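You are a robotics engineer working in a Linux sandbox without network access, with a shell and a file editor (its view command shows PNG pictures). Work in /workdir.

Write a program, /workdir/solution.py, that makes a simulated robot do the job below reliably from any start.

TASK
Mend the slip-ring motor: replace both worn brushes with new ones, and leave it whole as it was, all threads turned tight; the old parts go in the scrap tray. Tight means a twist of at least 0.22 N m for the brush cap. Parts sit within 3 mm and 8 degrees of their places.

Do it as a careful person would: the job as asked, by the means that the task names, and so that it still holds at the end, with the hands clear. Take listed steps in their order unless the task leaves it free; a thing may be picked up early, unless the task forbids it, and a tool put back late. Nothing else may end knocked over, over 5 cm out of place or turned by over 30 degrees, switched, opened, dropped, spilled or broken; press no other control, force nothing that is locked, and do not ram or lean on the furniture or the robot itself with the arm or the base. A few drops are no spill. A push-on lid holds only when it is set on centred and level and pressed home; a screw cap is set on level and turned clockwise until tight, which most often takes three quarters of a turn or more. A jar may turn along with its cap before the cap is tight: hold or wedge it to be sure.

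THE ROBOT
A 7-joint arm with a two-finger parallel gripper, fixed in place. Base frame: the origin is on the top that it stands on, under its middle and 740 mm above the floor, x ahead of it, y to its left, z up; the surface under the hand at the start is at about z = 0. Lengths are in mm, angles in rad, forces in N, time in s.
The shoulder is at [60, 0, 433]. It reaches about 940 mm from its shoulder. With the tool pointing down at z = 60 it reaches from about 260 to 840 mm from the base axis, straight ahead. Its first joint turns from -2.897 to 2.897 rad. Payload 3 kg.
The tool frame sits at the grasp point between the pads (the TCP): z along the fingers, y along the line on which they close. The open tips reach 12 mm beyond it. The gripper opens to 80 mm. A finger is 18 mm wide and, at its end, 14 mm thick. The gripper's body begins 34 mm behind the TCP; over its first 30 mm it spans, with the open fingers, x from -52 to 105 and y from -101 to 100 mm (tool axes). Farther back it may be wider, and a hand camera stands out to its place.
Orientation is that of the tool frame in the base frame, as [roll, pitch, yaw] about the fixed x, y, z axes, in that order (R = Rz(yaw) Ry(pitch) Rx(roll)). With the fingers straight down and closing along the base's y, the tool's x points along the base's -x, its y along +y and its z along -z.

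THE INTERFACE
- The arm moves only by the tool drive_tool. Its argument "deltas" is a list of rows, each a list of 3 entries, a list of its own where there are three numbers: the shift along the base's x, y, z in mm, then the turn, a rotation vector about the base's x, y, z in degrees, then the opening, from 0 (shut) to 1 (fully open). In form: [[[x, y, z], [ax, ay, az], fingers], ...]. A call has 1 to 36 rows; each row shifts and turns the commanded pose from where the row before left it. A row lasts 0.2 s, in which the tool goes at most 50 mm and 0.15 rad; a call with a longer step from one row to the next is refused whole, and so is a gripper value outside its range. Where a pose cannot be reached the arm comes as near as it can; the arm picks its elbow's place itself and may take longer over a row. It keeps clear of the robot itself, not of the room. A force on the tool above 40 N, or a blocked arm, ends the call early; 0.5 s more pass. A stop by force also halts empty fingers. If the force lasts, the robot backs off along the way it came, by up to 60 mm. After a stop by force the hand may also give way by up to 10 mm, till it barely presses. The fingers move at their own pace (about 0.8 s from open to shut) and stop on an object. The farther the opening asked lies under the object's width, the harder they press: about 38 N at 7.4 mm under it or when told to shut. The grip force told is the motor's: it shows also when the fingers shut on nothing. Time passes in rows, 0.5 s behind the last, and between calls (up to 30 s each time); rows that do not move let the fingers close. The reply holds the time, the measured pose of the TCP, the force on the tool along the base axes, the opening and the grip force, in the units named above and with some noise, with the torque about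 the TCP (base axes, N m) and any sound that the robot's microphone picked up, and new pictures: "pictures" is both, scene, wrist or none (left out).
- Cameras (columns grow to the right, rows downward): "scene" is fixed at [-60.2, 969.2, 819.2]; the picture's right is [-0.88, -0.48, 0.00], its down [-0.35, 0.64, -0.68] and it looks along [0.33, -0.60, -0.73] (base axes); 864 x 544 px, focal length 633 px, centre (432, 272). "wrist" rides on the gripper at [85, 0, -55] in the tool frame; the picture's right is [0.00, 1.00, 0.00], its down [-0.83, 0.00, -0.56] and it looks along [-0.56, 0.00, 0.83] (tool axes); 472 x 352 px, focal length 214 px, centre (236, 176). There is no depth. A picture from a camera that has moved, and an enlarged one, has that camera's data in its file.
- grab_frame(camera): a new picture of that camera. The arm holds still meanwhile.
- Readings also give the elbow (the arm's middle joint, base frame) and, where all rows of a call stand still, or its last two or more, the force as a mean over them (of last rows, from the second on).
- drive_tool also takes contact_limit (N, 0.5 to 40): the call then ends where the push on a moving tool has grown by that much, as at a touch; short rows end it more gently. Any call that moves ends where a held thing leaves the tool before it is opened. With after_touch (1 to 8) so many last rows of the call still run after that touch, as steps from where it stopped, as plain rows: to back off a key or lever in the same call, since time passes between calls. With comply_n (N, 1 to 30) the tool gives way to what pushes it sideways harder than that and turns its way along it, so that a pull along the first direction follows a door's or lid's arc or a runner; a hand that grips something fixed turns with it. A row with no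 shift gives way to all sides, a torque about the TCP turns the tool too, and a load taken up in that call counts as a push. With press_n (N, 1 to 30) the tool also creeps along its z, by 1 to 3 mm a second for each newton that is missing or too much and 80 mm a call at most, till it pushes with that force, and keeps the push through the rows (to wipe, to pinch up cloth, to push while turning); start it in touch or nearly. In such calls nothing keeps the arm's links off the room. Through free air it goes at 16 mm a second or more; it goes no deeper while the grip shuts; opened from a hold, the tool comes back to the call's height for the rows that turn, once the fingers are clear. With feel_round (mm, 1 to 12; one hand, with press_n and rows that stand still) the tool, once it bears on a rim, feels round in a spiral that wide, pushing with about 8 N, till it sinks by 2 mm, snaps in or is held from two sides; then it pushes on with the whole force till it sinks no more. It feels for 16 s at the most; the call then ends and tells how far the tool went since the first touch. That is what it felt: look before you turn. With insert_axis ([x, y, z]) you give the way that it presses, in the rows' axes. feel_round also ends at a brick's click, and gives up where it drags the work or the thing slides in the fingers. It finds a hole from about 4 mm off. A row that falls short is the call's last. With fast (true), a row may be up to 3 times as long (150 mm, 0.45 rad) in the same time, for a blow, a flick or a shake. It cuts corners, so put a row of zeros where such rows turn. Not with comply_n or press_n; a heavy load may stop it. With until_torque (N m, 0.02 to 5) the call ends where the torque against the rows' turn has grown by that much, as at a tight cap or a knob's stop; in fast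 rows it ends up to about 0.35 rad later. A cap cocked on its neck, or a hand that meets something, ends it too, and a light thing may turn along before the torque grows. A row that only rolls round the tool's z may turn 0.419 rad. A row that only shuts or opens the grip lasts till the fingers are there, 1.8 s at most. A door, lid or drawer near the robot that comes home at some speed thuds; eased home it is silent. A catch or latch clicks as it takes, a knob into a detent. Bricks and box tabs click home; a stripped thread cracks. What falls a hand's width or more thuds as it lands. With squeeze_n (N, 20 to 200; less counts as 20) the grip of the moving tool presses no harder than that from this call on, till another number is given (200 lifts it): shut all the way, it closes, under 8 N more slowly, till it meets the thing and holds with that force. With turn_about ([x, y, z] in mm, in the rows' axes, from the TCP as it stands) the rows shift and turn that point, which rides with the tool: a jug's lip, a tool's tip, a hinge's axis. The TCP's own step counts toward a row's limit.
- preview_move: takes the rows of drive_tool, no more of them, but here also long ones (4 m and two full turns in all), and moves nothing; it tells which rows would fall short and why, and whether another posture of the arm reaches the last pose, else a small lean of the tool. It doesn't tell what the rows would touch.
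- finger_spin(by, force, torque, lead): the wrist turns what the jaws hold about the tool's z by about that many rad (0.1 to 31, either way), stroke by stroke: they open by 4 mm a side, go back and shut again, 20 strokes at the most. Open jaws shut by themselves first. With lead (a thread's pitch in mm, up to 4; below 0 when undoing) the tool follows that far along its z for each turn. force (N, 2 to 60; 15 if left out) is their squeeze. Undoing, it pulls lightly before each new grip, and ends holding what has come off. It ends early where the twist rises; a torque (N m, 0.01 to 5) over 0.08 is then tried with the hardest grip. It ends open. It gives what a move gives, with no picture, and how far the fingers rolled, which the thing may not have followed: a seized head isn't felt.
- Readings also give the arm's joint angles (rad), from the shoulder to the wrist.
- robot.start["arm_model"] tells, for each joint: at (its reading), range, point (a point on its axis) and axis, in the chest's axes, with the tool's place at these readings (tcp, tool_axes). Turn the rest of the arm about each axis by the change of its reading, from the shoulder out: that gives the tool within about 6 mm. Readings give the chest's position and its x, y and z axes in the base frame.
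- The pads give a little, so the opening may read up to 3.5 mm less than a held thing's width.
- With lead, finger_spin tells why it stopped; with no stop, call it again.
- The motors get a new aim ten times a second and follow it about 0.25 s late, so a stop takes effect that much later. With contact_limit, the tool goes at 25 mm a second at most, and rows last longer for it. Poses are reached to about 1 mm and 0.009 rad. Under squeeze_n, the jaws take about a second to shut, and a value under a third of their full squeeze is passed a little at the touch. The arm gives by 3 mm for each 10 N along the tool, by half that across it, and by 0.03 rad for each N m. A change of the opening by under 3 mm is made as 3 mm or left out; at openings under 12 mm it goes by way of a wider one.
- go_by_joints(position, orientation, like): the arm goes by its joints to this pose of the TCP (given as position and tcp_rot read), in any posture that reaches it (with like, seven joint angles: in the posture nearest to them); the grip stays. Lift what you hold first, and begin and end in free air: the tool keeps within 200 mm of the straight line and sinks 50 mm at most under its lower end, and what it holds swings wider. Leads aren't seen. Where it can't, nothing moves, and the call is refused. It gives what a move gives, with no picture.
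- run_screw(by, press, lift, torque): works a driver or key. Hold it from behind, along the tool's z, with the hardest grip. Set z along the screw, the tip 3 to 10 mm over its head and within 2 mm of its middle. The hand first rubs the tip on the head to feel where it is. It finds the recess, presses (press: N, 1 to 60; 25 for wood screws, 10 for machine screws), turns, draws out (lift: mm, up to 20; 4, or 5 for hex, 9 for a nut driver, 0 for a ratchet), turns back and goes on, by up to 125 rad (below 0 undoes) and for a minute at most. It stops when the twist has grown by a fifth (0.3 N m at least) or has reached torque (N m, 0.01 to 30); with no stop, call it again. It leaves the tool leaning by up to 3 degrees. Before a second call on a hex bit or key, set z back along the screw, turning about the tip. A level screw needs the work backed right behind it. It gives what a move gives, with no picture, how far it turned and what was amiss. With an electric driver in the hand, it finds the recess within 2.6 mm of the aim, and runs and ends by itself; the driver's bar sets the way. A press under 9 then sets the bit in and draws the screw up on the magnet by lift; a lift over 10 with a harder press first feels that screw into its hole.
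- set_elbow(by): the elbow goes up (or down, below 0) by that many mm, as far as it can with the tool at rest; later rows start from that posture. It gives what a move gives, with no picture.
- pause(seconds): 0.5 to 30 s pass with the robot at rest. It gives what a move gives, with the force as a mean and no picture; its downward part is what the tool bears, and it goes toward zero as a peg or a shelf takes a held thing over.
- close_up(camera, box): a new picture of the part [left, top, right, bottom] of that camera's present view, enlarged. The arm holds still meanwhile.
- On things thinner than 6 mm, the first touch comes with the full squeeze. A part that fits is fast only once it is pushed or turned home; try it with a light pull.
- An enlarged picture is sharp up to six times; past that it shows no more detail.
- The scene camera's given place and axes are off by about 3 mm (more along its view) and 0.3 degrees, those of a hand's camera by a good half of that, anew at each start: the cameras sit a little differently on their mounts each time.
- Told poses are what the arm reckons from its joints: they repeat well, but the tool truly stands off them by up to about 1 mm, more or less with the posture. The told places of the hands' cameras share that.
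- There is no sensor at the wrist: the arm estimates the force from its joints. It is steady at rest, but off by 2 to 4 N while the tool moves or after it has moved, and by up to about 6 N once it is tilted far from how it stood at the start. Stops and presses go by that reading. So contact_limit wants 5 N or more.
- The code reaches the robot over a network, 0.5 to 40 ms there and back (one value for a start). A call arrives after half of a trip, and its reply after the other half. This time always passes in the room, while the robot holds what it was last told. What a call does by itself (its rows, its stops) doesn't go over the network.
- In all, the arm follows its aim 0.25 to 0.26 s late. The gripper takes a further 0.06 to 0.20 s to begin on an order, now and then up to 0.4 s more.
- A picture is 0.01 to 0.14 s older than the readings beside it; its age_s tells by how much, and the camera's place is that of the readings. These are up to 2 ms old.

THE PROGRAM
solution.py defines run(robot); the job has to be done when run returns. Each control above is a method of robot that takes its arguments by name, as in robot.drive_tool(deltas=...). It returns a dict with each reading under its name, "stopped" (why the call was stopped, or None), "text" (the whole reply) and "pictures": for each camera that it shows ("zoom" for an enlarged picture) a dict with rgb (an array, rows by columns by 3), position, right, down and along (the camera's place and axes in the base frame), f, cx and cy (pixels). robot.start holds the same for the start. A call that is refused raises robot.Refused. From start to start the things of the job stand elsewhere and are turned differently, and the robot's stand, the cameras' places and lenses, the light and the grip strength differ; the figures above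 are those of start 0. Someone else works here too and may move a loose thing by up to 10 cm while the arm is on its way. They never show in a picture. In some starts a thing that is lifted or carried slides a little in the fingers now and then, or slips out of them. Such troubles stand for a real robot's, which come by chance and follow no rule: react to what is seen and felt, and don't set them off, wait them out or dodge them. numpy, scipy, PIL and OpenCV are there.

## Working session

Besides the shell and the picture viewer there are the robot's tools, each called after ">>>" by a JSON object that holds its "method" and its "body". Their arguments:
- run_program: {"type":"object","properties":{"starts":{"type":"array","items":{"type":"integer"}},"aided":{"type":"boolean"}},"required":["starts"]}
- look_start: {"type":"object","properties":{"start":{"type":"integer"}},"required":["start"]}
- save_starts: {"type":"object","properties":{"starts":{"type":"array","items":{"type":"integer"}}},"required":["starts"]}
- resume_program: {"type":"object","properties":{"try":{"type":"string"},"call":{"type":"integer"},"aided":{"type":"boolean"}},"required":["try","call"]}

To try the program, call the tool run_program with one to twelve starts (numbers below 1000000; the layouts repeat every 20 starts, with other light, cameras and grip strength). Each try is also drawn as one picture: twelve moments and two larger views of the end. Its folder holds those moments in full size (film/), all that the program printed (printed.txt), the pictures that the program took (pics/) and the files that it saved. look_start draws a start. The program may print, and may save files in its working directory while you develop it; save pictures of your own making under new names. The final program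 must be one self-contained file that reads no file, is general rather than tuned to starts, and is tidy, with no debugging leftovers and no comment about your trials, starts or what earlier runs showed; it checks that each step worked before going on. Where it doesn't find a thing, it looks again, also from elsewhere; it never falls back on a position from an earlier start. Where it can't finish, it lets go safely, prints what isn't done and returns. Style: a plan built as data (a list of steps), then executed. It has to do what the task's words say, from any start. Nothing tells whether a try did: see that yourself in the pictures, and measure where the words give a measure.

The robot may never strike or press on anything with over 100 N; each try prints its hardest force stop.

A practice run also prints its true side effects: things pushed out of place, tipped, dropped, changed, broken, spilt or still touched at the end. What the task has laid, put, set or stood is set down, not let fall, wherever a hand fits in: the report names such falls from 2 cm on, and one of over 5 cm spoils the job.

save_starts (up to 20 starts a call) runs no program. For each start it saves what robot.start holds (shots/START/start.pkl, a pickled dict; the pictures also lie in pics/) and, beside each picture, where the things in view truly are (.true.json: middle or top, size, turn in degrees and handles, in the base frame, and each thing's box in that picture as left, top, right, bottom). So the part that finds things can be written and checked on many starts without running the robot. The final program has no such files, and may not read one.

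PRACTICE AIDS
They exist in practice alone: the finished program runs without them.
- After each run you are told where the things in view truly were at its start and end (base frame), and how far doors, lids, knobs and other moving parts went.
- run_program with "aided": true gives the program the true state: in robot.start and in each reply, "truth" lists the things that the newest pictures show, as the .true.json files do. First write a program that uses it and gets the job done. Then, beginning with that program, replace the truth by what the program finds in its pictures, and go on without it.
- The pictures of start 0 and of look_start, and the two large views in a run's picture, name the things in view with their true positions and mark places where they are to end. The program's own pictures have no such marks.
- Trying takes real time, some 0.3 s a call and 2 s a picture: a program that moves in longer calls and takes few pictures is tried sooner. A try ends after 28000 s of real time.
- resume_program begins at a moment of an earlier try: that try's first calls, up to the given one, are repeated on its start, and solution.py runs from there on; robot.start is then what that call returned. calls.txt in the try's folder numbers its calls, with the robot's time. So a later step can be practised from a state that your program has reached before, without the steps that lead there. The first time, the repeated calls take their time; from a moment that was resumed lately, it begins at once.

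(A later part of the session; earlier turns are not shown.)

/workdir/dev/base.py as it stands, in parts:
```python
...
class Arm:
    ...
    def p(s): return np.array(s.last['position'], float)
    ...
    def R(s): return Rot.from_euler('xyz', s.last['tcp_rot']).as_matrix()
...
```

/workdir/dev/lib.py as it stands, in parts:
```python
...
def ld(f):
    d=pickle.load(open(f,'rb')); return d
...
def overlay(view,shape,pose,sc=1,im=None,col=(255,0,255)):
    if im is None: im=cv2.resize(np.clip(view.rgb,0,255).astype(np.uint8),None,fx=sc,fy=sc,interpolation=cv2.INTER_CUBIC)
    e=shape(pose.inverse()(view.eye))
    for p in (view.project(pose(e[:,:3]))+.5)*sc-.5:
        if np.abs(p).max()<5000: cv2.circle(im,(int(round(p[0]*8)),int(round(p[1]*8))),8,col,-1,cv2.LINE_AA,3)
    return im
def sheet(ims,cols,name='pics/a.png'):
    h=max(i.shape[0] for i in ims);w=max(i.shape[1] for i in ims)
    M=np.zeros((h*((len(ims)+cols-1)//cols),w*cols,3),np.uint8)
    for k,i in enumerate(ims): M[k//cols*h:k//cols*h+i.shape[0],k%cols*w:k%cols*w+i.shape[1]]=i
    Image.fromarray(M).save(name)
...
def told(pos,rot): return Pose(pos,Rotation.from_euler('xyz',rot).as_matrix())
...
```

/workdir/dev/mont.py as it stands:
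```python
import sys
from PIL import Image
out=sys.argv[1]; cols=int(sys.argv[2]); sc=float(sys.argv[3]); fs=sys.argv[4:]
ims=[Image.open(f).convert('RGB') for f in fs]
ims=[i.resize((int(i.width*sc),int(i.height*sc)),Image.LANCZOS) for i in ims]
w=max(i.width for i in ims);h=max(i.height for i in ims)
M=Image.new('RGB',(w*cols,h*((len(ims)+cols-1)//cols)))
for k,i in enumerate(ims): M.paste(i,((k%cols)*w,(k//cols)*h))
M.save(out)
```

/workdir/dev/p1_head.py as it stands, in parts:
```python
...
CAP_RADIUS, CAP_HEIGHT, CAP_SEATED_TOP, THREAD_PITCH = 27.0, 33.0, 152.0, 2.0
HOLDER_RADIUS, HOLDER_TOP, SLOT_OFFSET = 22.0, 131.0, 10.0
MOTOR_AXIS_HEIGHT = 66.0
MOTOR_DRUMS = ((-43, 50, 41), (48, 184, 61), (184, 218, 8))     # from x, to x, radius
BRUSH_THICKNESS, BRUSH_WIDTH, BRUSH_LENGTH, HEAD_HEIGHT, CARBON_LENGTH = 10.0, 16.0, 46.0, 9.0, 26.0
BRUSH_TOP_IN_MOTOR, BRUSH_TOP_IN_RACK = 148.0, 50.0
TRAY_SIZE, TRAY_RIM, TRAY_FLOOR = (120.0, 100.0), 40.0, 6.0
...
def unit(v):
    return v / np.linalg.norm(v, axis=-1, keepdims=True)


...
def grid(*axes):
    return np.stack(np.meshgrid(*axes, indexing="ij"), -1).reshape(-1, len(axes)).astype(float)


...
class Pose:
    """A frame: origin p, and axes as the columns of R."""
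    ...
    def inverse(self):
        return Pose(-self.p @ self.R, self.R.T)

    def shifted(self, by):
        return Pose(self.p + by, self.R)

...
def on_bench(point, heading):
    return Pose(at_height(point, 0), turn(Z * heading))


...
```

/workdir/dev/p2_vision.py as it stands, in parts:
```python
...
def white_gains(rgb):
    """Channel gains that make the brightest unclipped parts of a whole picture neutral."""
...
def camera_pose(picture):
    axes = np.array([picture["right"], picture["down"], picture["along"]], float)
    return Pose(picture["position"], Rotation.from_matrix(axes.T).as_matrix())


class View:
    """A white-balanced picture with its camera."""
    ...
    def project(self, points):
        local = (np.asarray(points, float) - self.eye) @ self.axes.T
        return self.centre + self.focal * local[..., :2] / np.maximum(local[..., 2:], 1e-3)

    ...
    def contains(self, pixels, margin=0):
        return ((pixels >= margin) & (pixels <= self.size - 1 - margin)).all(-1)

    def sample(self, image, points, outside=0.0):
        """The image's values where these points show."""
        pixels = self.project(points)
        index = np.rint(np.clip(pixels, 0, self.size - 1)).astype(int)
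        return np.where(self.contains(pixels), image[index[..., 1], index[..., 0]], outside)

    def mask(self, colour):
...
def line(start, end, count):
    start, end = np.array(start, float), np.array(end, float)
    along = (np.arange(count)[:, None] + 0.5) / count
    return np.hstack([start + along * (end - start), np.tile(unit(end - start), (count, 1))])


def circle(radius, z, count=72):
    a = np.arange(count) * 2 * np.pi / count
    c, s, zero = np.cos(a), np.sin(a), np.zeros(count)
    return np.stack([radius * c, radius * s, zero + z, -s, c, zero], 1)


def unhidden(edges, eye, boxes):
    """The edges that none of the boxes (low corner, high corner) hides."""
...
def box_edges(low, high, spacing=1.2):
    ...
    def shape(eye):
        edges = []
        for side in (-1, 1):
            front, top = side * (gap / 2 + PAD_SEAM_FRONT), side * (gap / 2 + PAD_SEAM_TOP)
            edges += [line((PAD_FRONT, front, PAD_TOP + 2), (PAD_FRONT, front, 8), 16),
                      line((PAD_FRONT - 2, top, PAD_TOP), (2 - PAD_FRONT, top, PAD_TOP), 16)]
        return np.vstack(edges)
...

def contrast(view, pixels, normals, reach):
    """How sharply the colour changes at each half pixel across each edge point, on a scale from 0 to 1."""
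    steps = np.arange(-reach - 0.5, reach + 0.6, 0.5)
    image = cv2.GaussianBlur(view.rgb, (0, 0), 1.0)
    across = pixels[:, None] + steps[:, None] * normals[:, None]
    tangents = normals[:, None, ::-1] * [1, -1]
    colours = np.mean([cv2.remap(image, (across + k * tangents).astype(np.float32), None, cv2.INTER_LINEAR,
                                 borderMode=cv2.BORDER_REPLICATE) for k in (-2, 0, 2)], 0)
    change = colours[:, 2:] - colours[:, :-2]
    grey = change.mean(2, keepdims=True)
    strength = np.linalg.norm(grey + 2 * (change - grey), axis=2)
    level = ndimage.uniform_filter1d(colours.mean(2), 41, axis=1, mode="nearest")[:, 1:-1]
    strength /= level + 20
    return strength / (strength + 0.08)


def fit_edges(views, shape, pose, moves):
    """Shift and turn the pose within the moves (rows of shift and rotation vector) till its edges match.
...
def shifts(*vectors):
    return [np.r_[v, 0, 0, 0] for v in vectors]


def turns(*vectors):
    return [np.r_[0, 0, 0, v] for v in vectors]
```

View /workdir/pics/a.png

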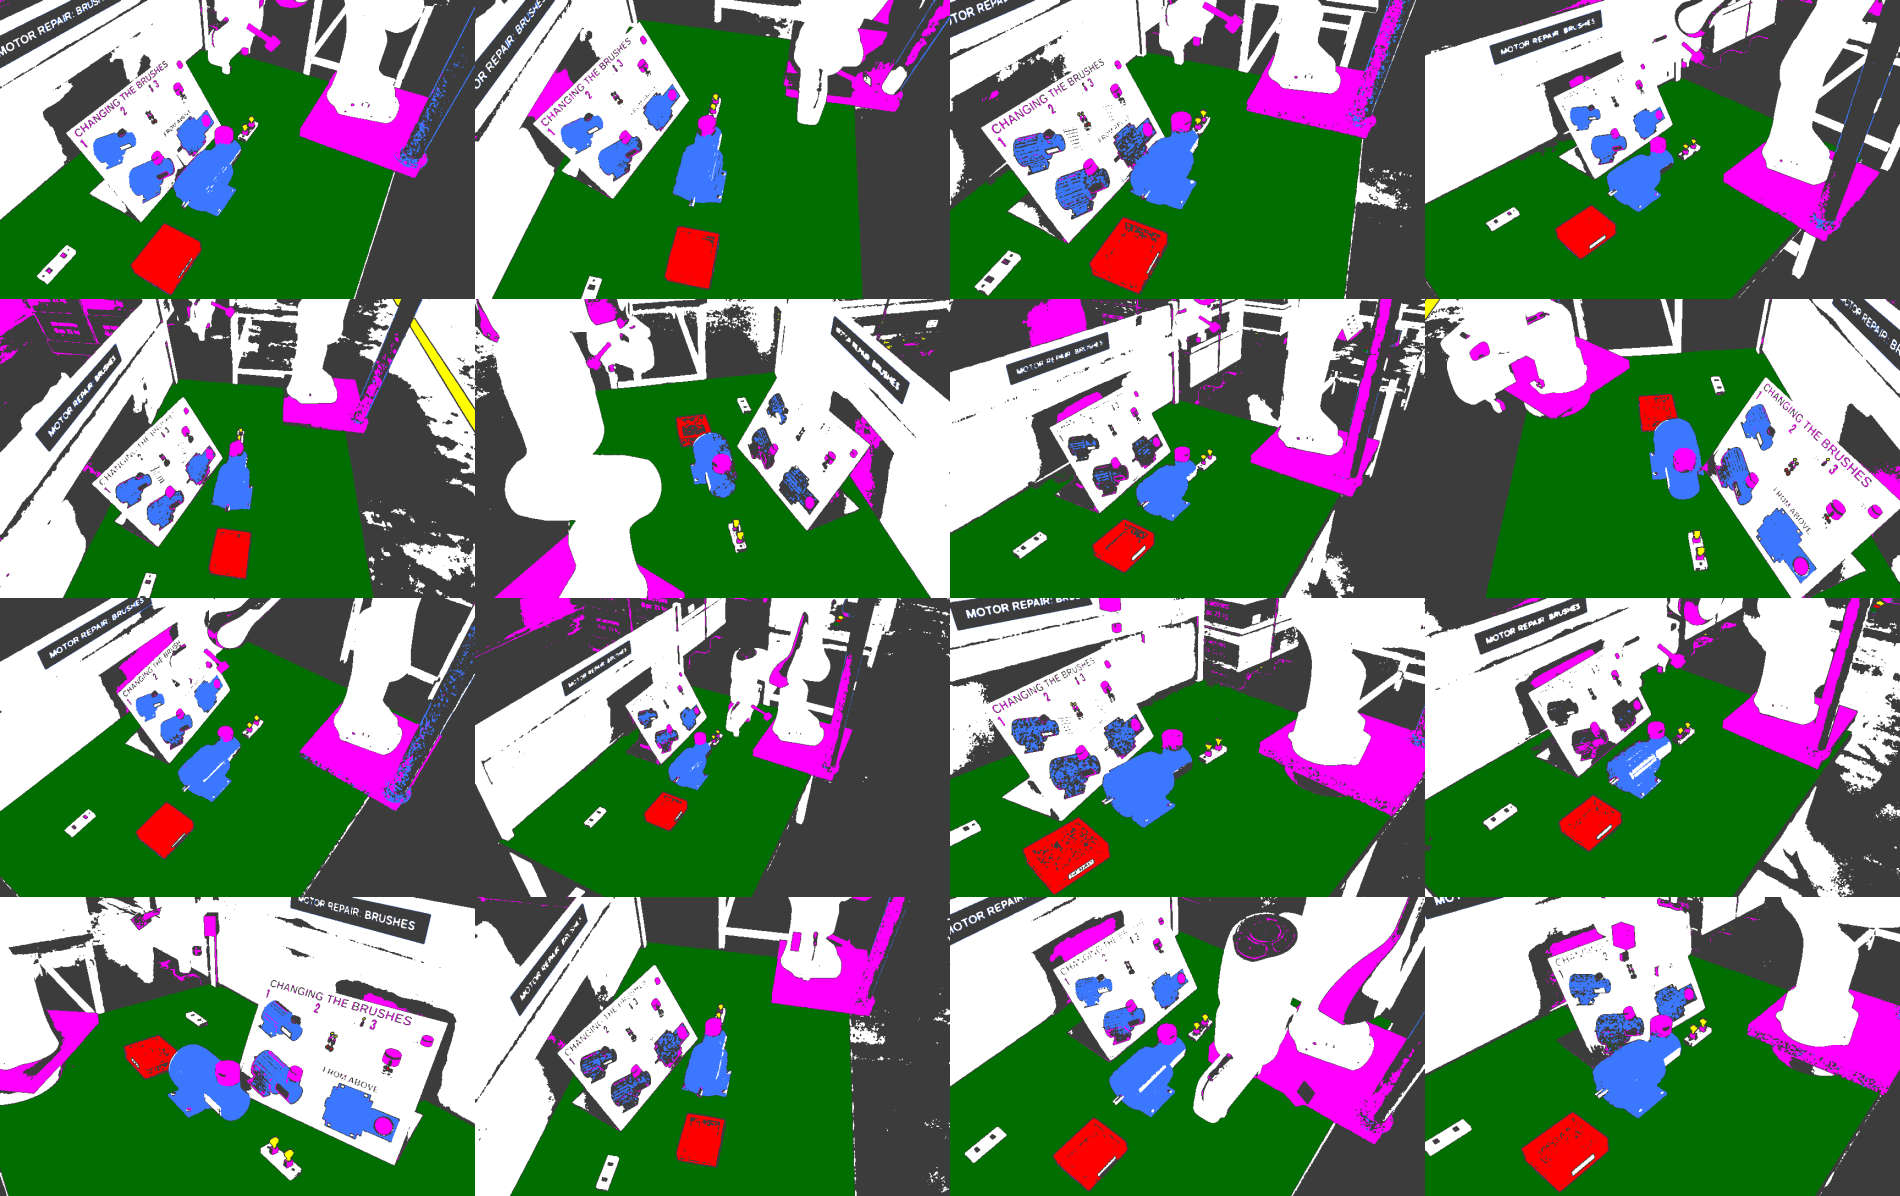

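```bash
cd /workdir; cat > dev/p3_find.py <<'EOF'


# ---------------------------------------------------------------- rough search by colour
# A template is a list of colours, each with the points of the thing's frame that should show it.

def outline(low, high, z, spacing):
    points = grid(*[np.linspace(a, b, int((b - a) / spacing) + 2) for a, b in zip(low, high)], [z])
    return points[(np.isclose(points[:, :2], low) | np.isclose(points[:, :2], high)).any(1)]


def motor_template():
    shell = [(x, 0.9 * radius * np.cos(a), MOTOR_AXIS_HEIGHT + 0.9 * radius * np.sin(a))
             for start, end, radius in MOTOR_DRUMS[:2] for x in np.linspace(start + 4, end - 4, 4)
             for a in np.radians([0, 45, 90, 135, 180, 225, 315]) if abs(x) > 30 or np.sin(a) < 0.5]
    cap = np.vstack([circle(CAP_RADIUS - 5, CAP_SEATED_TOP - depth, 6)[:, :3] for depth in (2, 20)])
    return [("motor", np.array(shell)), ("black", cap), ("bench", outline((-90, -115), (240, 115), 0, 50))]


def leaflet_template():
    """The leaflet's frame lies in the middle of its front edge, with y towards its back."""
    slope = np.hypot(LEAFLET_LEAN, LEAFLET_HEIGHT)
    face = np.array([X, [0, LEAFLET_LEAN / slope, LEAFLET_HEIGHT / slope], 0 * Z])
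    inner, outer = (outline((-LEAFLET_WIDTH / 2 - margin, -margin), (LEAFLET_WIDTH / 2 + margin, slope + margin), 0, 35)
                    for margin in (-7, 9))
    return [("white", inner @ face), ("bench", outer[outer[:, 1] < 0.6 * slope] @ face)]


def tray_template():
    half = np.array(TRAY_SIZE) / 2
    return [("tray", np.vstack([outline(5 - half, half - 5, z, 25) for z in (TRAY_RIM - 2, 6)])),
            ("bench", outline(-half - 12, half + 12, TRAY_RIM / 2, 25))]


def search(view, template, around, reach, step, count=1):
    """The best places of a template within reach of a point: a list of score (0 to 1) and pose."""
    images = [view.mask(colour).astype(np.float32) for colour, _ in template]

    def scores(trials):
        cos, sin = np.cos(trials[:, 2:]), np.sin(trials[:, 2:])
        total = 1.0
        for image, (_, (x, y, z)) in zip(images, [(c, p.T) for c, p in template]):
            points = np.stack([trials[:, :1] + cos * x - sin * y, trials[:, 1:2] + sin * x + cos * y, 0 * cos + z], -1)
            total = total * view.sample(image, points, 0.25).mean(1)
        return total ** (1 / len(images))

    angle_step = np.pi / 8
    offsets = np.arange(-reach, reach + 1, step)
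    places = grid(offsets + around[0], offsets + around[1], [0])
    places = places[view.contains(view.project(places), -40)]
    trials = (places[:, None] + grid([0], [0], np.arange(-np.pi, np.pi, angle_step))).reshape(-1, 3)
    if not len(trials):
        return [(0.0, on_bench(around, 0))]
    rough = np.concatenate([scores(part) for part in np.array_split(trials, len(trials) // 5000 + 1)])
    nearby = grid(*[np.linspace(-1, 1, 7)] * 3) * [step, step, angle_step]
    found = []
    for _ in range(count + 4):
        best = trials[rough.argmax()]
        rough[np.hypot(*(trials - best).T[:2]) < 2.1 * step] = 0
        for scale in (1, 0.6, 0.3, 0.15):
            fine = scores(best + scale * nearby)
            best = best + scale * nearby[fine > fine.max() - 0.005].mean(0)
        found.append((fine.max(), on_bench(best, best[2])))
    distinct = []
    for score, pose in sorted(found, key=lambda item: -item[0]):
        if all(np.linalg.norm(pose.p - other.p) > 2 * step for _, other in distinct):
            distinct.append((score, pose))
    return distinct[:count]
EOF
cat > dev/t7.py <<'EOF'
exec(open('/workdir/dev/lib.py').read())
import sys,time
def th(d,n): return next((t for t in d['things'] if t['name']==n),None)
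for s in range(int(sys.argv[2]),int(sys.argv[3])):
    d=start(s); p=d['pictures'][sys.argv[1]]; t0=time.time()
    v=View(p,white_gains(p['rgb']),camera_pose(p))
    m=search(v,motor_template(),(0,0),900,20,2); cap=th(d,'brush cap') or dict(centre=[0,0,0],yaw=0); tr=th(d,'scrap tray'); lf=th(d,'leaflet')
    e=lambda P,c,y,per=360:f"{np.linalg.norm(P.p[:2]-np.array(c)[:2]):5.0f} {((np.degrees(P.heading)-y+per/2)%per-per/2):4.0f}"
    t=search(v,tray_template(),(0,0),900,20,2); l=search(v,leaflet_template(),m[0][1].p,500,25,2)
    L=l[0][1]; L=Pose(L([0,96,0]),L.R)
    print(s,f"motor {m[0][0]:.2f} {m[-1][0]:.2f}",e(m[0][1],cap['centre'],cap['yaw']+180),f"| tray {t[0][0]:.2f} {t[-1][0]:.2f}",e(t[0][1],tr['top'],tr['yaw'],180),f"| leaf {l[0][0]:.2f} {l[-1][0]:.2f}",e(L,lf['centre'],lf['yaw']),f"{time.time()-t0:.1f}s")
EOF
python3 dev/t7.py scene 0 100 > /tmp/o.txt; head -40 /tmp/o.txt; echo; awk '$5>15||$6>8||$6<-8||$11>15||$12>10||$12<-10||$17>20||$18>6||$18<-6||$3<0.7' /tmp/o.txt
```

```text
0 motor 0.84 0.60     2    7 | tray 0.87 0.87    15  -90 | leaf 0.69 0.69   420   61 1.1s

0 motor 0.84 0.60     2    7 | tray 0.87 0.87    15  -90 | leaf 0.69 0.69   420   61 1.1sTraceback (most recent call last):
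  File "/workdir/dev/t7.py", line 11, in <module>
    print(s,f"motor {m[0][0]:.2f} {m[-1][0]:.2f}",e(m[0][1],cap['centre'],cap['yaw']+180),f"| tray {t[0][0]:.2f} {t[-1][0]:.2f}",e(t[0][1],tr['top'],tr['yaw'],180),f"| leaf {l[0][0]:.2f} {l[-1][0]:.2f}",e(L,lf['centre'],lf['yaw']),f"{time.time()-t0:.1f}s")
                                                                                                                                                                                                               ~~^^^^^^^^^^
TypeError: 'NoneType' object is not subscriptable
```

```bash
cd /workdir; python3 - <<'EOF'
import re
s=open('dev/p3_find.py').read()
a=s.index('def motor_template'); b=s.index('def leaflet_template')
s=s[:a]+'''def motor_template():
    shell = [(x, (radius - 2) * np.cos(a), MOTOR_AXIS_HEIGHT + (radius - 2) * np.sin(a))
             for start, end, radius in MOTOR_DRUMS[:2] for x in np.linspace(start + 4, end - 4, 4)
             for a in np.radians([0, 45, 90, 135, 180, 225, 315]) if abs(x) > 30 or np.sin(a) < 0.5]
    cap = np.vstack([circle(CAP_RADIUS - 3, CAP_SEATED_TOP - depth, 8)[:, :3] for depth in (2, 28)])
    return [("motor", np.array(shell)), ("black", cap), ("bench", outline((-130, -150), (280, 150), 0, 40))]


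'''+s[b:]
a=s.index('def tray_template'); b=s.index('def search')
s=s[:a]+'''def tray_template():
    half = np.array(TRAY_SIZE) / 2
    return [("tray", np.vstack([outline(margin - half, half - margin, z, 15) for z, margin in ((TRAY_RIM - 1, 2), (2, 5))]))]


'''+s[b:]
open('dev/p3_find.py','w').write(s)
s=open('dev/t7.py').read()
s=s.replace("tr=th(d,'scrap tray'); lf=th(d,'leaflet')","tr=th(d,'scrap tray') or dict(top=[0,0,0],yaw=0); lf=th(d,'leaflet') or dict(centre=[0,0,0],yaw=0)")
open('dev/t7.py','w').write(s)
EOF
python3 dev/t7.py scene 0 100 > /tmp/o.txt; head -20 /tmp/o.txt; echo; awk '$5>15||$6>8||$6<-8||$11>15||$12>10||$12<-10||$3<0.7' /tmp/o.txt
```

```text
0 motor 0.72 0.56     3   16 | tray 1.00 1.00     2   -0 | leaf 0.69 0.67   353   46 1.2s
1 motor 0.77 0.48    15    3 | tray 1.00 0.64     4   -1 | leaf 0.92 0.79   753 -109 1.1s
2 motor 0.83 0.54     6   10 | tray 1.00 1.00     5   -1 | leaf 0.92 0.73   813  -96 1.1s
3 motor 0.71 0.50     1   12 | tray 1.00 1.00     1   -0 | leaf 0.91 0.71   673  -85 1.1s
4 motor 0.76 0.54     8   11 | tray 1.00 0.64    13   -0 | leaf 0.69 0.69   415   49 1.2s
5 motor 0.78 0.50     4    2 | tray 1.00 1.00     2    1 | leaf 0.80 0.75    15    4 1.1s
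6 motor 0.83 0.50     2    7 | tray 1.00 1.00     8   -0 | leaf 0.73 0.71   390  -11 1.1s
7 motor 0.80 0.49     3   11 | tray 0.98 0.98     4    0 | leaf 0.91 0.78     7   -1 1.2s
8 motor 0.74 0.55    11    7 | tray 1.00 1.00     6   -0 | leaf 0.91 0.72   765 -110 1.5s
9 motor 0.74 0.42     6    3 | tray 0.75 0.63    12    1 | leaf 0.91 0.75   742 -121 0.8s
10 motor 0.83 0.47     8   11 | tray 1.00 1.00    15   -1 | leaf 0.74 0.73   831  -89 1.2s
11 motor 0.77 0.54    13   11 | tray 1.00 1.00    11   -0 | leaf 0.96 0.76   688  -97 1.1s
12 motor 0.77 0.50     7   13 | tray 1.00 1.00     6    1 | leaf 0.69 0.66   413   55 1.1s
13 motor 0.74 0.47     6    4 | tray 0.88 0.88     9    1 | leaf 0.74 0.71   803  -32 1.2s
14 motor 0.81 0.48    12    6 | tray 1.00 1.00     6   -0 | leaf 0.73 0.73   198   -1 1.1s
15 motor 0.82 0.54    16   10 | tray 0.95 0.95    12    0 | leaf 0.89 0.73   636  -90 1.4s
16 motor 0.80 0.54     3   11 | tray 1.00 1.00     3   -0 | leaf 0.89 0.70     4   -1 1.2s
17 motor 0.79 0.79     9    7 | tray 0.98 0.98    11    0 | leaf 0.78 0.74    29    2 1.1s
18 motor 0.76 0.56     5   13 | tray 1.00 1.00     4   -0 | leaf 0.71 0.68   457   35 0.9s
19 motor 0.74 0.53     6   16 | tray 1.00 1.00     7    0 | leaf 0.71 0.69   475   22 1.0s

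0 motor 0.72 0.56     3   16 | tray 1.00 1.00     2   -0 | leaf 0.69 0.67   353   46 1.2s
2 motor 0.83 0.54     6   10 | tray 1.00 1.00     5   -1 | leaf 0.92 0.73   813  -96 1.1s
3 motor 0.71 0.50     1   12 | tray 1.00 1.00     1   -0 | leaf 0.91 0.71   673  -85 1.1s
4 motor 0.76 0.54     8   11 | tray 1.00 0.64    13   -0 | leaf 0.69 0.69   415   49 1.2s
7 motor 0.80 0.49     3   11 | tray 0.98 0.98     4    0 | leaf 0.91 0.78     7   -1 1.2s
10 motor 0.83 0.47     8   11 | tray 1.00 1.00    15   -1 | leaf 0.74 0.73   831  -89 1.2s
11 motor 0.77 0.54    13   11 | tray 1.00 1.00    11   -0 | leaf 0.96 0.76   688  -97 1.1s
12 motor 0.77 0.50     7   13 | tray 1.00 1.00     6    1 | leaf 0.69 0.66   413   55 1.1s
15 motor 0.82 0.54    16   10 | tray 0.95 0.95    12    0 | leaf 0.89 0.73   636  -90 1.4s
16 motor 0.80 0.54     3   11 | tray 1.00 1.00     3   -0 | leaf 0.89 0.70     4   -1 1.2s
18 motor 0.76 0.56     5   13 | tray 1.00 1.00     4   -0 | leaf 0.71 0.68   457   35 0.9s
19 motor 0.74 0.53     6   16 | tray 1.00 1.00     7    0 | leaf 0.71 0.69   475   22 1.0s
20 motor 0.66 0.58    12   -5 | tray 0.95 0.95     7    1 | leaf 0.76 0.72  1165  -90 1.3s
24 motor 0.72 0.62     1   19 | tray 1.00 1.00    10   -0 | leaf 0.71 0.68   890 -109 1.1s
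26 motor 0.82 0.51    14    3 | tray 0.87 0.87    20   89 | leaf 0.88 0.76    13   -1 1.1s
27 motor 0.83 0.58    12   14 | tray 1.00 1.00    11   -4 | leaf 0.80 0.73    20   -0 1.2s
28 motor 0.72 0.55    16   11 | tray 1.00 1.00    12   -0 | leaf 0.74 0.70   233   14 0.7s
29 motor 0.81 0.50    11   13 | tray 0.82 0.77    12    0 | leaf 0.91 0.77     5    0 0.7s
30 motor 0.83 0.48     4    4 | tray 0.87 0.87    18   -1 | leaf 0.91 0.74     6   -0 1.3s
31 motor 0.78 0.50     9    9 | tray 1.00 1.00    10   -0 | leaf 0.67 0.67   690 -166 1.0s
32 motor 0.78 0.55     5   13 | tray 1.00 1.00     5    0 | leaf 0.88 0.69     8    1 1.2s
33 motor 0.72 0.58     7   42 | tray 0.93 0.77     3   -1 | leaf 0.70 0.69   535  -40 0.9s
35 motor 0.74 0.61    18   13 | tray 1.00 1.00    13   -0 | leaf 0.75 0.70   497   23 1.1s
36 motor 0.72 0.65    37  -10 | tray 0.87 0.87     8  -89 | leaf 0.69 0.66   178   36 1.1s
37 motor 0.83 0.47    12    8 | tray 0.97 0.60    17   -1 | leaf 0.78 0.76   187    3 1.2s
38 motor 0.80 0.54     3   12 | tray 1.00 1.00     7    1 | leaf 0.69 0.69   248   54 1.0s
39 motor 0.57 0.40     4   16 | tray 0.97 0.97     9    1 | leaf 0.91 0.76   677 -162 0.7s
40 motor 0.71 0.60     2   16 | tray 0.97 0.97     3    2 | leaf 0.70 0.69   312   76 0.7s
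41 motor 0.36 0.35    13   82 | tray 0.85 0.47     7    0 | leaf 0.88 0.76   741 -107 1.4s
42 motor 0.82 0.57    10   10 | tray 1.00 1.00    11    1 | leaf 0.81 0.72   803  -92 1.4s
43 motor 0.77 0.58     7   11 | tray 1.00 1.00     5   -0 | leaf 0.71 0.70   403   23 1.1s
46 motor 0.82 0.63    10    7 | tray 0.87 0.87    18  -86 | leaf 0.72 0.69   956  -65 1.1s
49 motor 0.74 0.58     2   11 | tray 1.00 1.00    10   -1 | leaf 0.71 0.69  1074  -94 1.0s
51 motor 0.78 0.54     7   12 | tray 1.00 1.00     8   -0 | leaf 0.70 0.68   436   44 1.1s
53 motor 0.76 0.47     2    6 | tray 0.67 0.63   354  -45 | leaf 0.69 0.67   758  -48 1.3s
55 motor 0.72 0.54     5   11 | tray 1.00 1.00     2   -1 | leaf 0.94 0.78   620  -91 1.1s
56 motor 0.80 0.61    10   12 | tray 0.83 0.83    24   89 | leaf 0.75 0.69   620    4 1.5s
57 motor 0.80 0.48    11   10 | tray 1.00 1.00    10    0 | leaf 0.94 0.81   683  -91 1.2s
58 motor 0.75 0.50    10   12 | tray 0.93 0.93     5   -1 | leaf 0.71 0.70   454   15 1.4s
59 motor 0.77 0.55     4   20 | tray 1.00 1.00     7   -1 | leaf 0.71 0.70   481   21 1.0s
60 motor 0.71 0.51    46    7 | tray 1.00 1.00     8    1 | leaf 0.68 0.67   424   48 1.2s
63 motor 0.71 0.48     7   16 | tray 0.95 0.67     2   -2 | leaf 0.91 0.73   680  -85 0.6s
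64 motor 0.71 0.58    12   13 | tray 0.95 0.95    12   -2 | leaf 0.73 0.70   911 -111 1.4s
65 motor 0.64 0.39     1    7 | tray 0.65 0.63    55   -4 | leaf 0.89 0.76   671  -84 0.9s
69 motor 0.82 0.53     2   10 | tray 1.00 1.00     7   -0 | leaf 0.91 0.76   745 -122 0.8s
72 motor 0.75 0.48     5   12 | tray 0.87 0.87     5   88 | leaf 0.74 0.73   792 -102 1.1s
74 motor 0.78 0.52    23    8 | tray 1.00 1.00     8   -0 | leaf 0.88 0.76     6   -2 1.1s
75 motor 0.77 0.54     4   11 | tray 1.00 1.00    10   -1 | leaf 0.88 0.72     3    0 1.0s
76 motor 0.79 0.56    20   12 | tray 1.00 1.00    19   -1 | leaf 0.71 0.69   163   53 1.0s
77 motor 0.79 0.46     3    9 | tray 1.00 1.00     8   -0 | leaf 0.78 0.73    40    1 1.3s
78 motor 0.81 0.51     1   11 | tray 1.00 0.64     8    0 | leaf 0.69 0.68   389   44 1.1s
79 motor 0.78 0.51    11   16 | tray 1.00 1.00     8    0 | leaf 0.91 0.76     1    0 1.1s
80 motor 0.73 0.50     5    4 | tray 0.87 0.63    11  -89 | leaf 0.68 0.67   525   40 1.2s
81 motor 0.77 0.42    21    3 | tray 0.87 0.87    15  -90 | leaf 0.94 0.77    11   -0 1.2s
83 motor 0.79 0.54    18   10 | tray 1.00 1.00    13   -0 | leaf 0.71 0.69   392   33 1.2s
84 motor 0.69 0.55    10   14 | tray 1.00 1.00     5   -0 | leaf 0.78 0.75   732  -94 1.0s
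86 motor 0.84 0.49    12    4 | tray 0.88 0.88     5  -17 | leaf 0.89 0.75     9   -0 1.2s
88 motor 0.75 0.63     9   12 | tray 1.00 1.00     6   -0 | leaf 0.73 0.68   219   -1 1.4s
89 motor 0.75 0.75     7   11 | tray 0.85 0.73     5   -3 | leaf 0.91 0.74   753 -120 0.6s
91 motor 0.78 0.53     8   12 | tray 1.00 1.00     6    0 | leaf 0.88 0.70     8   -0 1.1s
92 motor 0.77 0.52     2   11 | tray 1.00 1.00     2   -0 | leaf 0.77 0.66     5    0 1.2s
93 motor 0.75 0.51     8   13 | tray 0.82 0.75    10    3 | leaf 0.73 0.69   810  -31 1.3s
94 motor 0.49 0.31     3   13 | tray 0.77 0.62     4   -7 | leaf 0.96 0.75   688  -81 0.6s
95 motor 0.77 0.58     7   14 | tray 1.00 1.00    13   -2 | leaf 0.75 0.70   621  -92 1.0s
97 motor 0.83 0.59    12    9 | tray 1.00 1.00     3   -0 | leaf 0.89 0.79    21    0 1.0s
98 motor 0.65 0.42     9   12 | tray 0.78 0.75    13    1 | leaf 0.89 0.72   629 -179 0.8s
99 motor 0.77 0.52    22   14 | tray 1.00 1.00    20   -1 | leaf 0.71 0.68   285   59 1.1s
```

```bash
cd /workdir; cat > dev/t8.py <<'EOF'
exec(open('/workdir/dev/lib.py').read())
def th(d,n): return next((t for t in d['things'] if t['name']==n),None)
for cam in ('scene','wrist'):
  out=[]
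  for s in range(100):
    d=start(s); p=d['pictures'][cam]; lf=th(d,'leaflet'); cap=th(d,'brush cap')
    if not lf or not cap: continue
    v=View(p,white_gains(p['rgb']),camera_pose(p))
    L=on_bench(lf['centre'],np.radians(lf['yaw'])); L=Pose(L([0,-96,0]),L.R)
    pts=L(leaflet_template()[0][1]); lv=v.sample(v.level,pts); 
    if (lv>0).mean()<.6: continue
    W=np.percentile(v.level,95); B=np.median(v.level[v.mask('bench')])
    M=on_bench(cap['centre'],np.radians(cap['yaw']+180)); w=v.sample(v.level,M(grid(np.linspace(-400,400,9),[-430],[30,60,90])))
    out.append([np.median(lv[lv>0])/W,np.median(lv[lv>0])/B,np.median(w[w>0])/W if (w>0).any() else np.nan,np.median(w[w>0])/B if (w>0).any() else np.nan])
  print(cam,len(out)); print(np.nanpercentile(out,[0,5,50,95,100],axis=0))
EOF
python3 dev/t8.py
```

```text
scene 57
[[0.39 1.16 0.49 1.25]
 [0.46 1.53 0.57 1.53]
 [0.77 2.42 0.69 2.14]
 [0.91 3.01 0.99 3.21]
 [1.   3.39 1.01 3.52]]
wrist 49
[[0.59 1.86 0.42 1.29]
 [0.68 2.26 0.45 1.58]
 [0.8  2.62 0.87 2.6 ]
 [0.88 3.41 0.99 3.71]
 [0.89 3.73 1.01 4.23]]
```

```bash
cd /workdir; cat dev/t5.py | head -40; python3 dev/mont.py pics/a.png 2 2 runs/007_start0/{e0,e1,hov,gn}.png
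```

```text
exec(open('dev/lib.py').read())
M=MOUNT.shifted(-np.array([1.6,-2.57,-1.95]))
def V(n):
    a=ld(f'runs/{n}.pkl'); T=told(a['pos'],a['rot']); return View(a['pic'],np.ones(3),T@M),T
e0,_=V('007_start0/e0'); e1,_=V('007_start0/e1')
H=on_bench([310,380],np.pi/2)
for r in (21.5,21.75,22,22.25):
    for vs in ([e0],[e1],[e0,e1]):
        F,q=fit_edges(vs,lambda e:circle(r,131),H,shifts(3*X,3*Y,3*Z)); print(r,F.p,round(q,2),end=' | ')
    print()
F,q=fit_edges([e0,e1],lambda e:circle(22,131),H,shifts(3*X,3*Y,3*Z))
top=F.shifted(131*Z)
ims=[rect(e0,top,24,0.07,2),rect(e1,top,24,0.07,2)]
ln,T=V('007_start0/ln'); l0,T0=V('007_start0/l0')
front=lambda T:T@Pose([5.5,0,22],np.array([[0,0,1],[0,1,0],[-1,0,0]]).T)
ims+=[rect(ln,front(T),24,0.07,2),rect(l0,front(T0),24,0.07,2)]
sheet(ims,2)
```

View /workdir/pics/a.png

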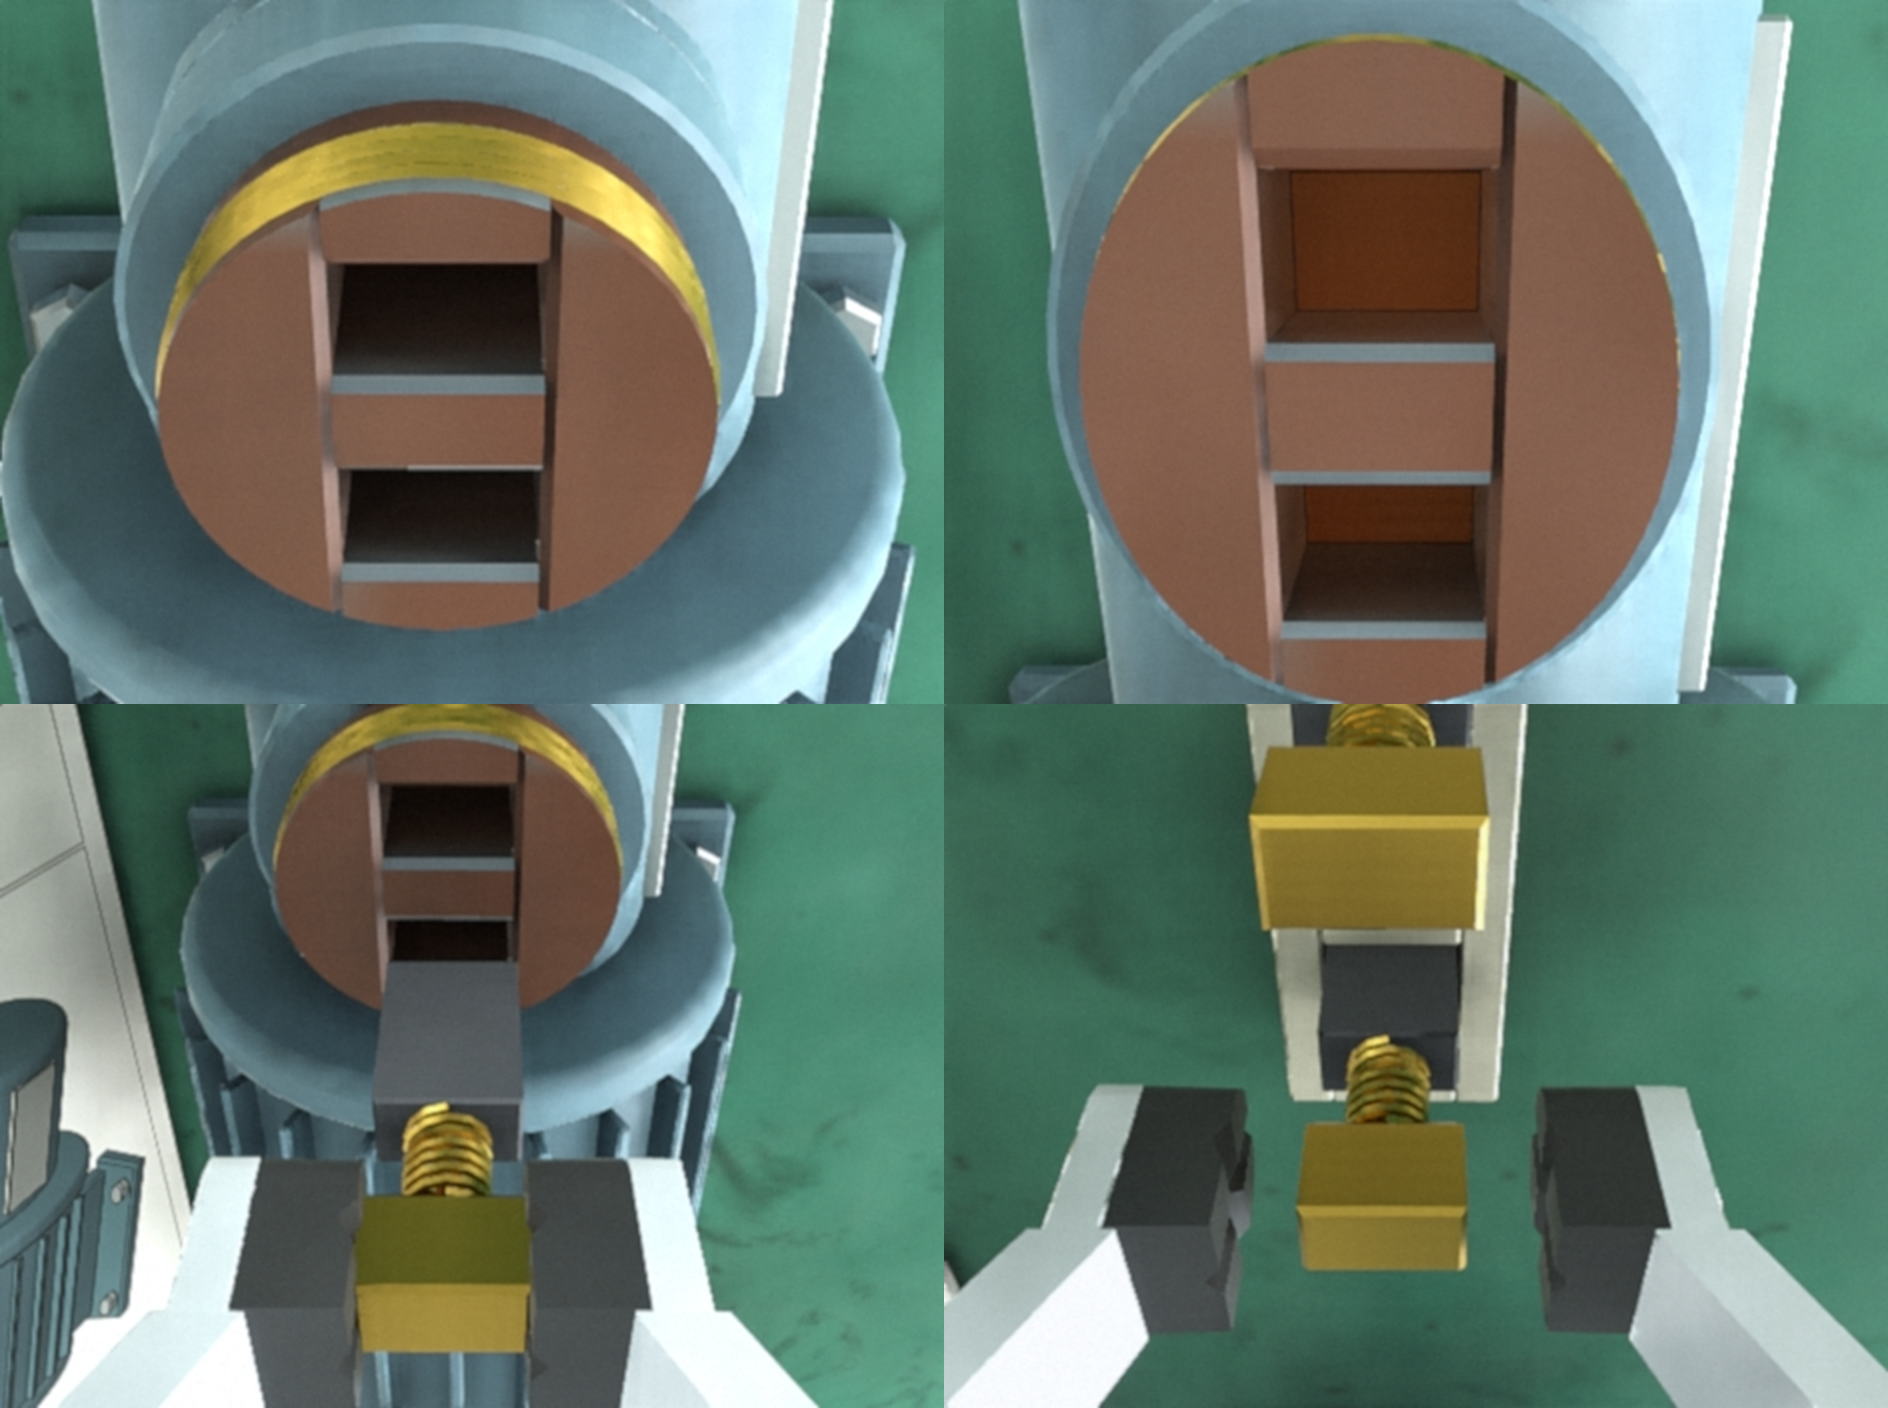

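```bash
cd /workdir; python3 - <<'EOF'
s=open('dev/p2_vision.py').read()
a=s.index('def contrast')
s=s[:a]+'''def holder_shape(eye):
    """The holder's rim and the chamfers of its slots. Its frame lies in the middle of its top."""
    rim = circle(HOLDER_RADIUS, 0)
    edges = [rim[rim[:, :2] @ unit(eye)[:2] < HOLDER_RADIUS / 5]]
    for side, (out, z) in itertools.product((-1, 1), ((0, -SLOT_CHAMFER), (SLOT_CHAMFER, 0))):
        y = side * (SLOT_WIDTH / 2 + out)
        edges.append(line((-18, y, z), (18, y, z), 16))
        for slot in (-SLOT_OFFSET, SLOT_OFFSET):
            x = slot + side * (SLOT_THICKNESS / 2 + out)
            if out or side * (x - eye[0]) > -0.5 * eye[2]:
                edges.append(line((x, -7, z), (x, 7, z), 8))
    return np.vstack(edges)


def brush_shape(carbon_length, hidden_by=()):
    """A brush's head and carbon. Its frame lies in the middle of the head's top, with z towards the carbon."""
    half = np.array([BRUSH_THICKNESS, BRUSH_WIDTH]) / 2
    boxes = [(np.r_[-half, start], np.r_[half, end])
             for start, end in ((HEAD_BEVEL, HEAD_HEIGHT), (BRUSH_LENGTH - carbon_length, BRUSH_LENGTH))]
    edges = np.vstack([box_edges(*box) for box in boxes])
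    spring = ((-4, -4, HEAD_HEIGHT), (4, 4, BRUSH_LENGTH - carbon_length))
    return lambda eye: unhidden(edges, eye, [*boxes, spring, *hidden_by])


'''+s[a:]
open('dev/p2_vision.py','w').write(s)
s=open('dev/p1_head.py').read()
s=s.replace("HOLDER_RADIUS, HOLDER_TOP, SLOT_OFFSET = 22.0, 131.0, 10.0\n","HOLDER_RADIUS, HOLDER_TOP = 22.0, 131.0\nSLOT_OFFSET, SLOT_THICKNESS, SLOT_WIDTH, SLOT_CHAMFER = 10.0, 10.5, 16.5, 1.0\n")
s=s.replace("BRUSH_THICKNESS, BRUSH_WIDTH, BRUSH_LENGTH, HEAD_HEIGHT, CARBON_LENGTH = 10.0, 16.0, 46.0, 9.0, 26.0\n","BRUSH_THICKNESS, BRUSH_WIDTH, BRUSH_LENGTH, HEAD_HEIGHT, HEAD_BEVEL = 10.0, 16.0, 46.0, 10.0, 0.4\nNEW_CARBON, WORN_CARBON = 24.0, 12.0\n")
open('dev/p1_head.py','w').write(s)
EOF
cat >> dev/lib.py <<'EOF'
def residuals(view,shape,pose,reach=5):
    e=shape(pose.inverse()(view.eye)); P=pose(e[:,:3]); T=e[:,3:]@pose.R.T; ok=view.contains(view.project(P),4); e,P,T=e[ok],P[ok],T[ok]
    px=view.project(P); n=unit(view.project(P+.1*T)-px)[:,::-1]*[1,-1]; pr=contrast(view,px,n,reach)
    k=pr[:,1:-1].argmax(1)+1; r=np.arange(len(k)); b,m,a=pr[r,k-1],pr[r,k],pr[r,k+1]; off=(k+np.clip(.5*(b-a)/(b-2*m+a-1e-9),-1,1))/2-reach
    groups={}
    for i in r:
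        ax=np.abs(e[i,3:]).argmax()
        if abs(e[i,3+ax])<.9999 or abs(np.hypot(*e[i,:2])-22)<.01: continue
        groups.setdefault(tuple('*' if j==ax else round(float(e[i,j]),2) for j in range(3)),[]).append(i)
    for g,idx in groups.items():
        sl=[np.mean(((view.project(P[idx]+.01*pose.R[:,j])-px[idx])*n[idx]).sum(1))*100 for j in range(3)]
        o=np.median(off[idx]); print('  ',g,len(idx),f'str {np.median(m[idx]):.2f} px {o:5.2f} mm:',' '.join(f'{"xyz"[j]}{o/sl[j]:+.2f}' for j in range(3) if abs(sl[j])>1.5))
EOF
cat > dev/t9.py <<'EOF'
exec(open('dev/lib.py').read())
M=MOUNT.shifted(-np.array([1.6,-2.57,-1.95]))
def V(n):
    a=ld(f'runs/{n}.pkl'); T=told(a['pos'],a['rot']); return View(a['pic'],np.ones(3),T@M),T
e0,_=V('007_start0/e0'); e1,_=V('007_start0/e1'); hov,Th=V('007_start0/hov')
H=on_bench([310,380],np.pi/2).shifted(131*Z); ims=[]
for vs in ([e0],[hov],[e1],[e0,e1]):
    F,q=fit_edges(vs,holder_shape,H,shifts(3*X,3*Y,3*Z)+turns(.1*Z)); print(F.p,round(np.degrees(F.heading),2),round(q,2))
for v in (e0,e1): residuals(v,holder_shape,F,4); ims.append(overlay(v,holder_shape,F,1.4)); print()
for n,L in (('ln',NEW_CARBON),('hov',NEW_CARBON),('l1',WORN_CARBON),('gn',NEW_CARBON)):
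    v,T=V('007_start0/'+n); B=T@Pose([0,0,-1]); sh=brush_shape(L)
    F,q=fit_edges([v],sh,B,shifts(*(T.R*[3,1,3]).T)+turns(*(T.R*[.01,.1,.02]).T)); G=T.inverse()@F; print(n,G.p,Rotation.from_matrix(G.R).as_rotvec()*57.3,round(q,2)); ims.append(overlay(v,sh,F,1.4))
    residuals(v,sh,F,7)
sheet(ims,3)
EOF
python3 dev/t9.py
```

```text
[309.5  380.05 129.88] 89.93 0.98
[309.49 380.39 130.02] 89.76 0.79
[309.24 380.12 130.22] 89.95 0.92
[309.36 380.19 129.79] 89.97 0.89
   ('*', -8.25, -1.0) 16 str 0.82 px -0.71 mm: y-0.11
   ('*', -9.25, 0.0) 16 str 0.72 px -1.51 mm: y-0.24
   (-16.25, '*', 0.0) 8 str 0.89 px -1.38 mm: x+0.24 z+0.37
   (3.75, '*', 0.0) 8 str 0.90 px -0.69 mm: x+0.14 z+0.17
   ('*', 8.25, -1.0) 16 str 0.80 px -1.12 mm: y-0.18
   (-4.75, '*', -1.0) 8 str 0.81 px  1.27 mm: x-0.25 z-0.32
   (15.25, '*', -1.0) 8 str 0.82 px  0.73 mm: x-0.17 z-0.18
   ('*', 9.25, 0.0) 16 str 0.74 px -0.75 mm: y-0.12
   (-3.75, '*', 0.0) 8 str 0.74 px  0.40 mm: x-0.08 z-0.10
   (16.25, '*', 0.0) 8 str 0.76 px  0.06 mm: x-0.01 z-0.01

   ('*', -8.25, -1.0) 16 str 0.82 px  0.72 mm: y+0.11
   (-15.25, '*', -1.0) 8 str 0.78 px -0.15 mm: x+0.02
   (4.75, '*', -1.0) 8 str 0.86 px -0.56 mm: x+0.08
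   ('*', -9.25, 0.0) 16 str 0.69 px  0.01 mm: y+0.00
   (-16.25, '*', 0.0) 8 str 0.46 px  0.89 mm: x-0.10
   (3.75, '*', 0.0) 8 str 0.73 px  0.21 mm: x-0.03
   ('*', 8.25, -1.0) 16 str 0.70 px  0.86 mm: y+0.13
   (-4.75, '*', -1.0) 8 str 0.82 px  0.15 mm: x-0.02
   (15.25, '*', -1.0) 8 str 0.82 px -0.05 mm: x+0.01 z+0.03
   ('*', 9.25, 0.0) 16 str 0.74 px  0.84 mm: y+0.12
   (-3.75, '*', 0.0) 8 str 0.74 px -0.66 mm: x+0.08
   (16.25, '*', 0.0) 8 str 0.77 px -0.76 mm: x+0.12 z+0.41

ln [-0.71 -0.38 -1.22] [-0.42 -1.24  0.58] 0.82
   ('*', -8.0, 0.4) 8 str 0.81 px -3.99 mm: y+0.77
   ('*', 8.0, 0.4) 8 str 0.81 px  1.00 mm: y-0.19
   (-5.0, '*', 0.4) 12 str 0.81 px -0.55 mm: x-0.19 z-0.11
   (5.0, '*', 0.4) 12 str 0.79 px  0.39 mm: x+0.12 z+0.08
   (5.0, '*', 10.0) 12 str 0.77 px  2.75 mm: x+0.84 z+0.69
   (5.0, -8.0, '*') 20 str 0.72 px  0.43 mm: y-0.10
   (5.0, 8.0, '*') 20 str 0.56 px -1.01 mm: y+0.23
   ('*', -8.0, 22.0) 8 str 0.72 px -0.29 mm: y+0.07
   ('*', 8.0, 22.0) 8 str 0.77 px  0.92 mm: y-0.21
   (-5.0, '*', 22.0) 4 str 0.72 px  2.30 mm: x+0.80 z+0.69
   (5.0, '*', 22.0) 12 str 0.76 px -2.30 mm: x-0.73 z-0.70
   (5.0, '*', 46.0) 12 str 0.54 px  0.12 mm: x+0.04 z+0.05
hov [-1.33 -0.31 -0.85] [-0.43 -0.77  0.15] 0.85
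   ('*', -8.0, 0.4) 8 str 0.80 px -3.46 mm: y+0.63
   ('*', 8.0, 0.4) 8 str 0.81 px  1.24 mm: y-0.22
   (-5.0, '*', 0.4) 12 str 0.82 px -0.80 mm: x-0.26 z-0.16
   (5.0, '*', 0.4) 12 str 0.75 px  0.82 mm: x+0.24 z+0.16
   (5.0, '*', 10.0) 12 str 0.80 px  1.33 mm: x+0.39 z+0.31
   (5.0, -8.0, '*') 20 str 0.72 px  0.30 mm: y-0.06
   (5.0, 8.0, '*') 20 str 0.69 px -1.05 mm: y+0.22
   ('*', -8.0, 22.0) 8 str 0.78 px -0.75 mm: y+0.16
   ('*', 8.0, 22.0) 8 str 0.82 px  1.31 mm: y-0.29
   (-5.0, '*', 22.0) 4 str 0.65 px  2.52 mm: x+0.84 z+0.71
   (5.0, '*', 22.0) 12 str 0.77 px -0.58 mm: x-0.17 z-0.17
   (5.0, '*', 46.0) 12 str 0.86 px  0.16 mm: x+0.05 z+0.07
l1 [-2.23 -0.13 -0.36] [-1.   -0.67 -0.83] 0.8
   ('*', -8.0, 0.4) 8 str 0.78 px  0.17 mm: y-0.03
   ('*', 8.0, 0.4) 8 str 0.77 px  0.11 mm: y-0.02
   (-5.0, '*', 0.4) 12 str 0.82 px -0.39 mm: x-0.14 z-0.08
   (5.0, '*', 0.4) 12 str 0.59 px  0.12 mm: x+0.04 z+0.02
   (5.0, '*', 10.0) 12 str 0.80 px  0.47 mm: x+0.15 z+0.12
   (5.0, -8.0, '*') 18 str 0.78 px  0.33 mm: y-0.08
   (5.0, 8.0, '*') 18 str 0.77 px -0.25 mm: y+0.06
   ('*', -8.0, 34.0) 8 str 0.82 px -0.18 mm: y+0.04
   ('*', 8.0, 34.0) 8 str 0.75 px  0.22 mm: y-0.06
   (-5.0, '*', 34.0) 5 str 0.77 px  3.03 mm: x+1.11 z+1.08
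   (5.0, '*', 34.0) 12 str 0.46 px  0.44 mm: x+0.15 z+0.16
   (5.0, '*', 46.0) 12 str 0.57 px  0.11 mm: x+0.04 z+0.05
gn [-0.73 -0.55 -1.47] [-0.14 -2.41 -0.6 ] 0.8
   ('*', -8.0, 0.4) 8 str 0.77 px  0.07 mm: y-0.01
   ('*', 8.0, 0.4) 8 str 0.80 px  0.17 mm: y-0.03
   (-5.0, '*', 0.4) 12 str 0.82 px -0.03 mm: x-0.01 z-0.01
   (5.0, '*', 0.4) 12 str 0.76 px  0.02 mm: x+0.01 z+0.00
   (5.0, '*', 10.0) 12 str 0.77 px  0.42 mm: x+0.12 z+0.11
   (5.0, -8.0, '*') 20 str 0.80 px  0.39 mm: y-0.09
   (5.0, 8.0, '*') 20 str 0.81 px -0.70 mm: y+0.16
   ('*', -8.0, 22.0) 8 str 0.86 px -0.40 mm: y+0.09
   ('*', 8.0, 22.0) 8 str 0.81 px  0.58 mm: y-0.13
   (-5.0, '*', 22.0) 5 str 0.87 px  4.31 mm: x+1.47 z+1.31
   (5.0, '*', 22.0) 12 str 0.78 px  0.18 mm: x+0.06 z+0.06
   (5.0, '*', 46.0) 12 str 0.29 px -6.00 mm: x-2.02 z-2.65
```

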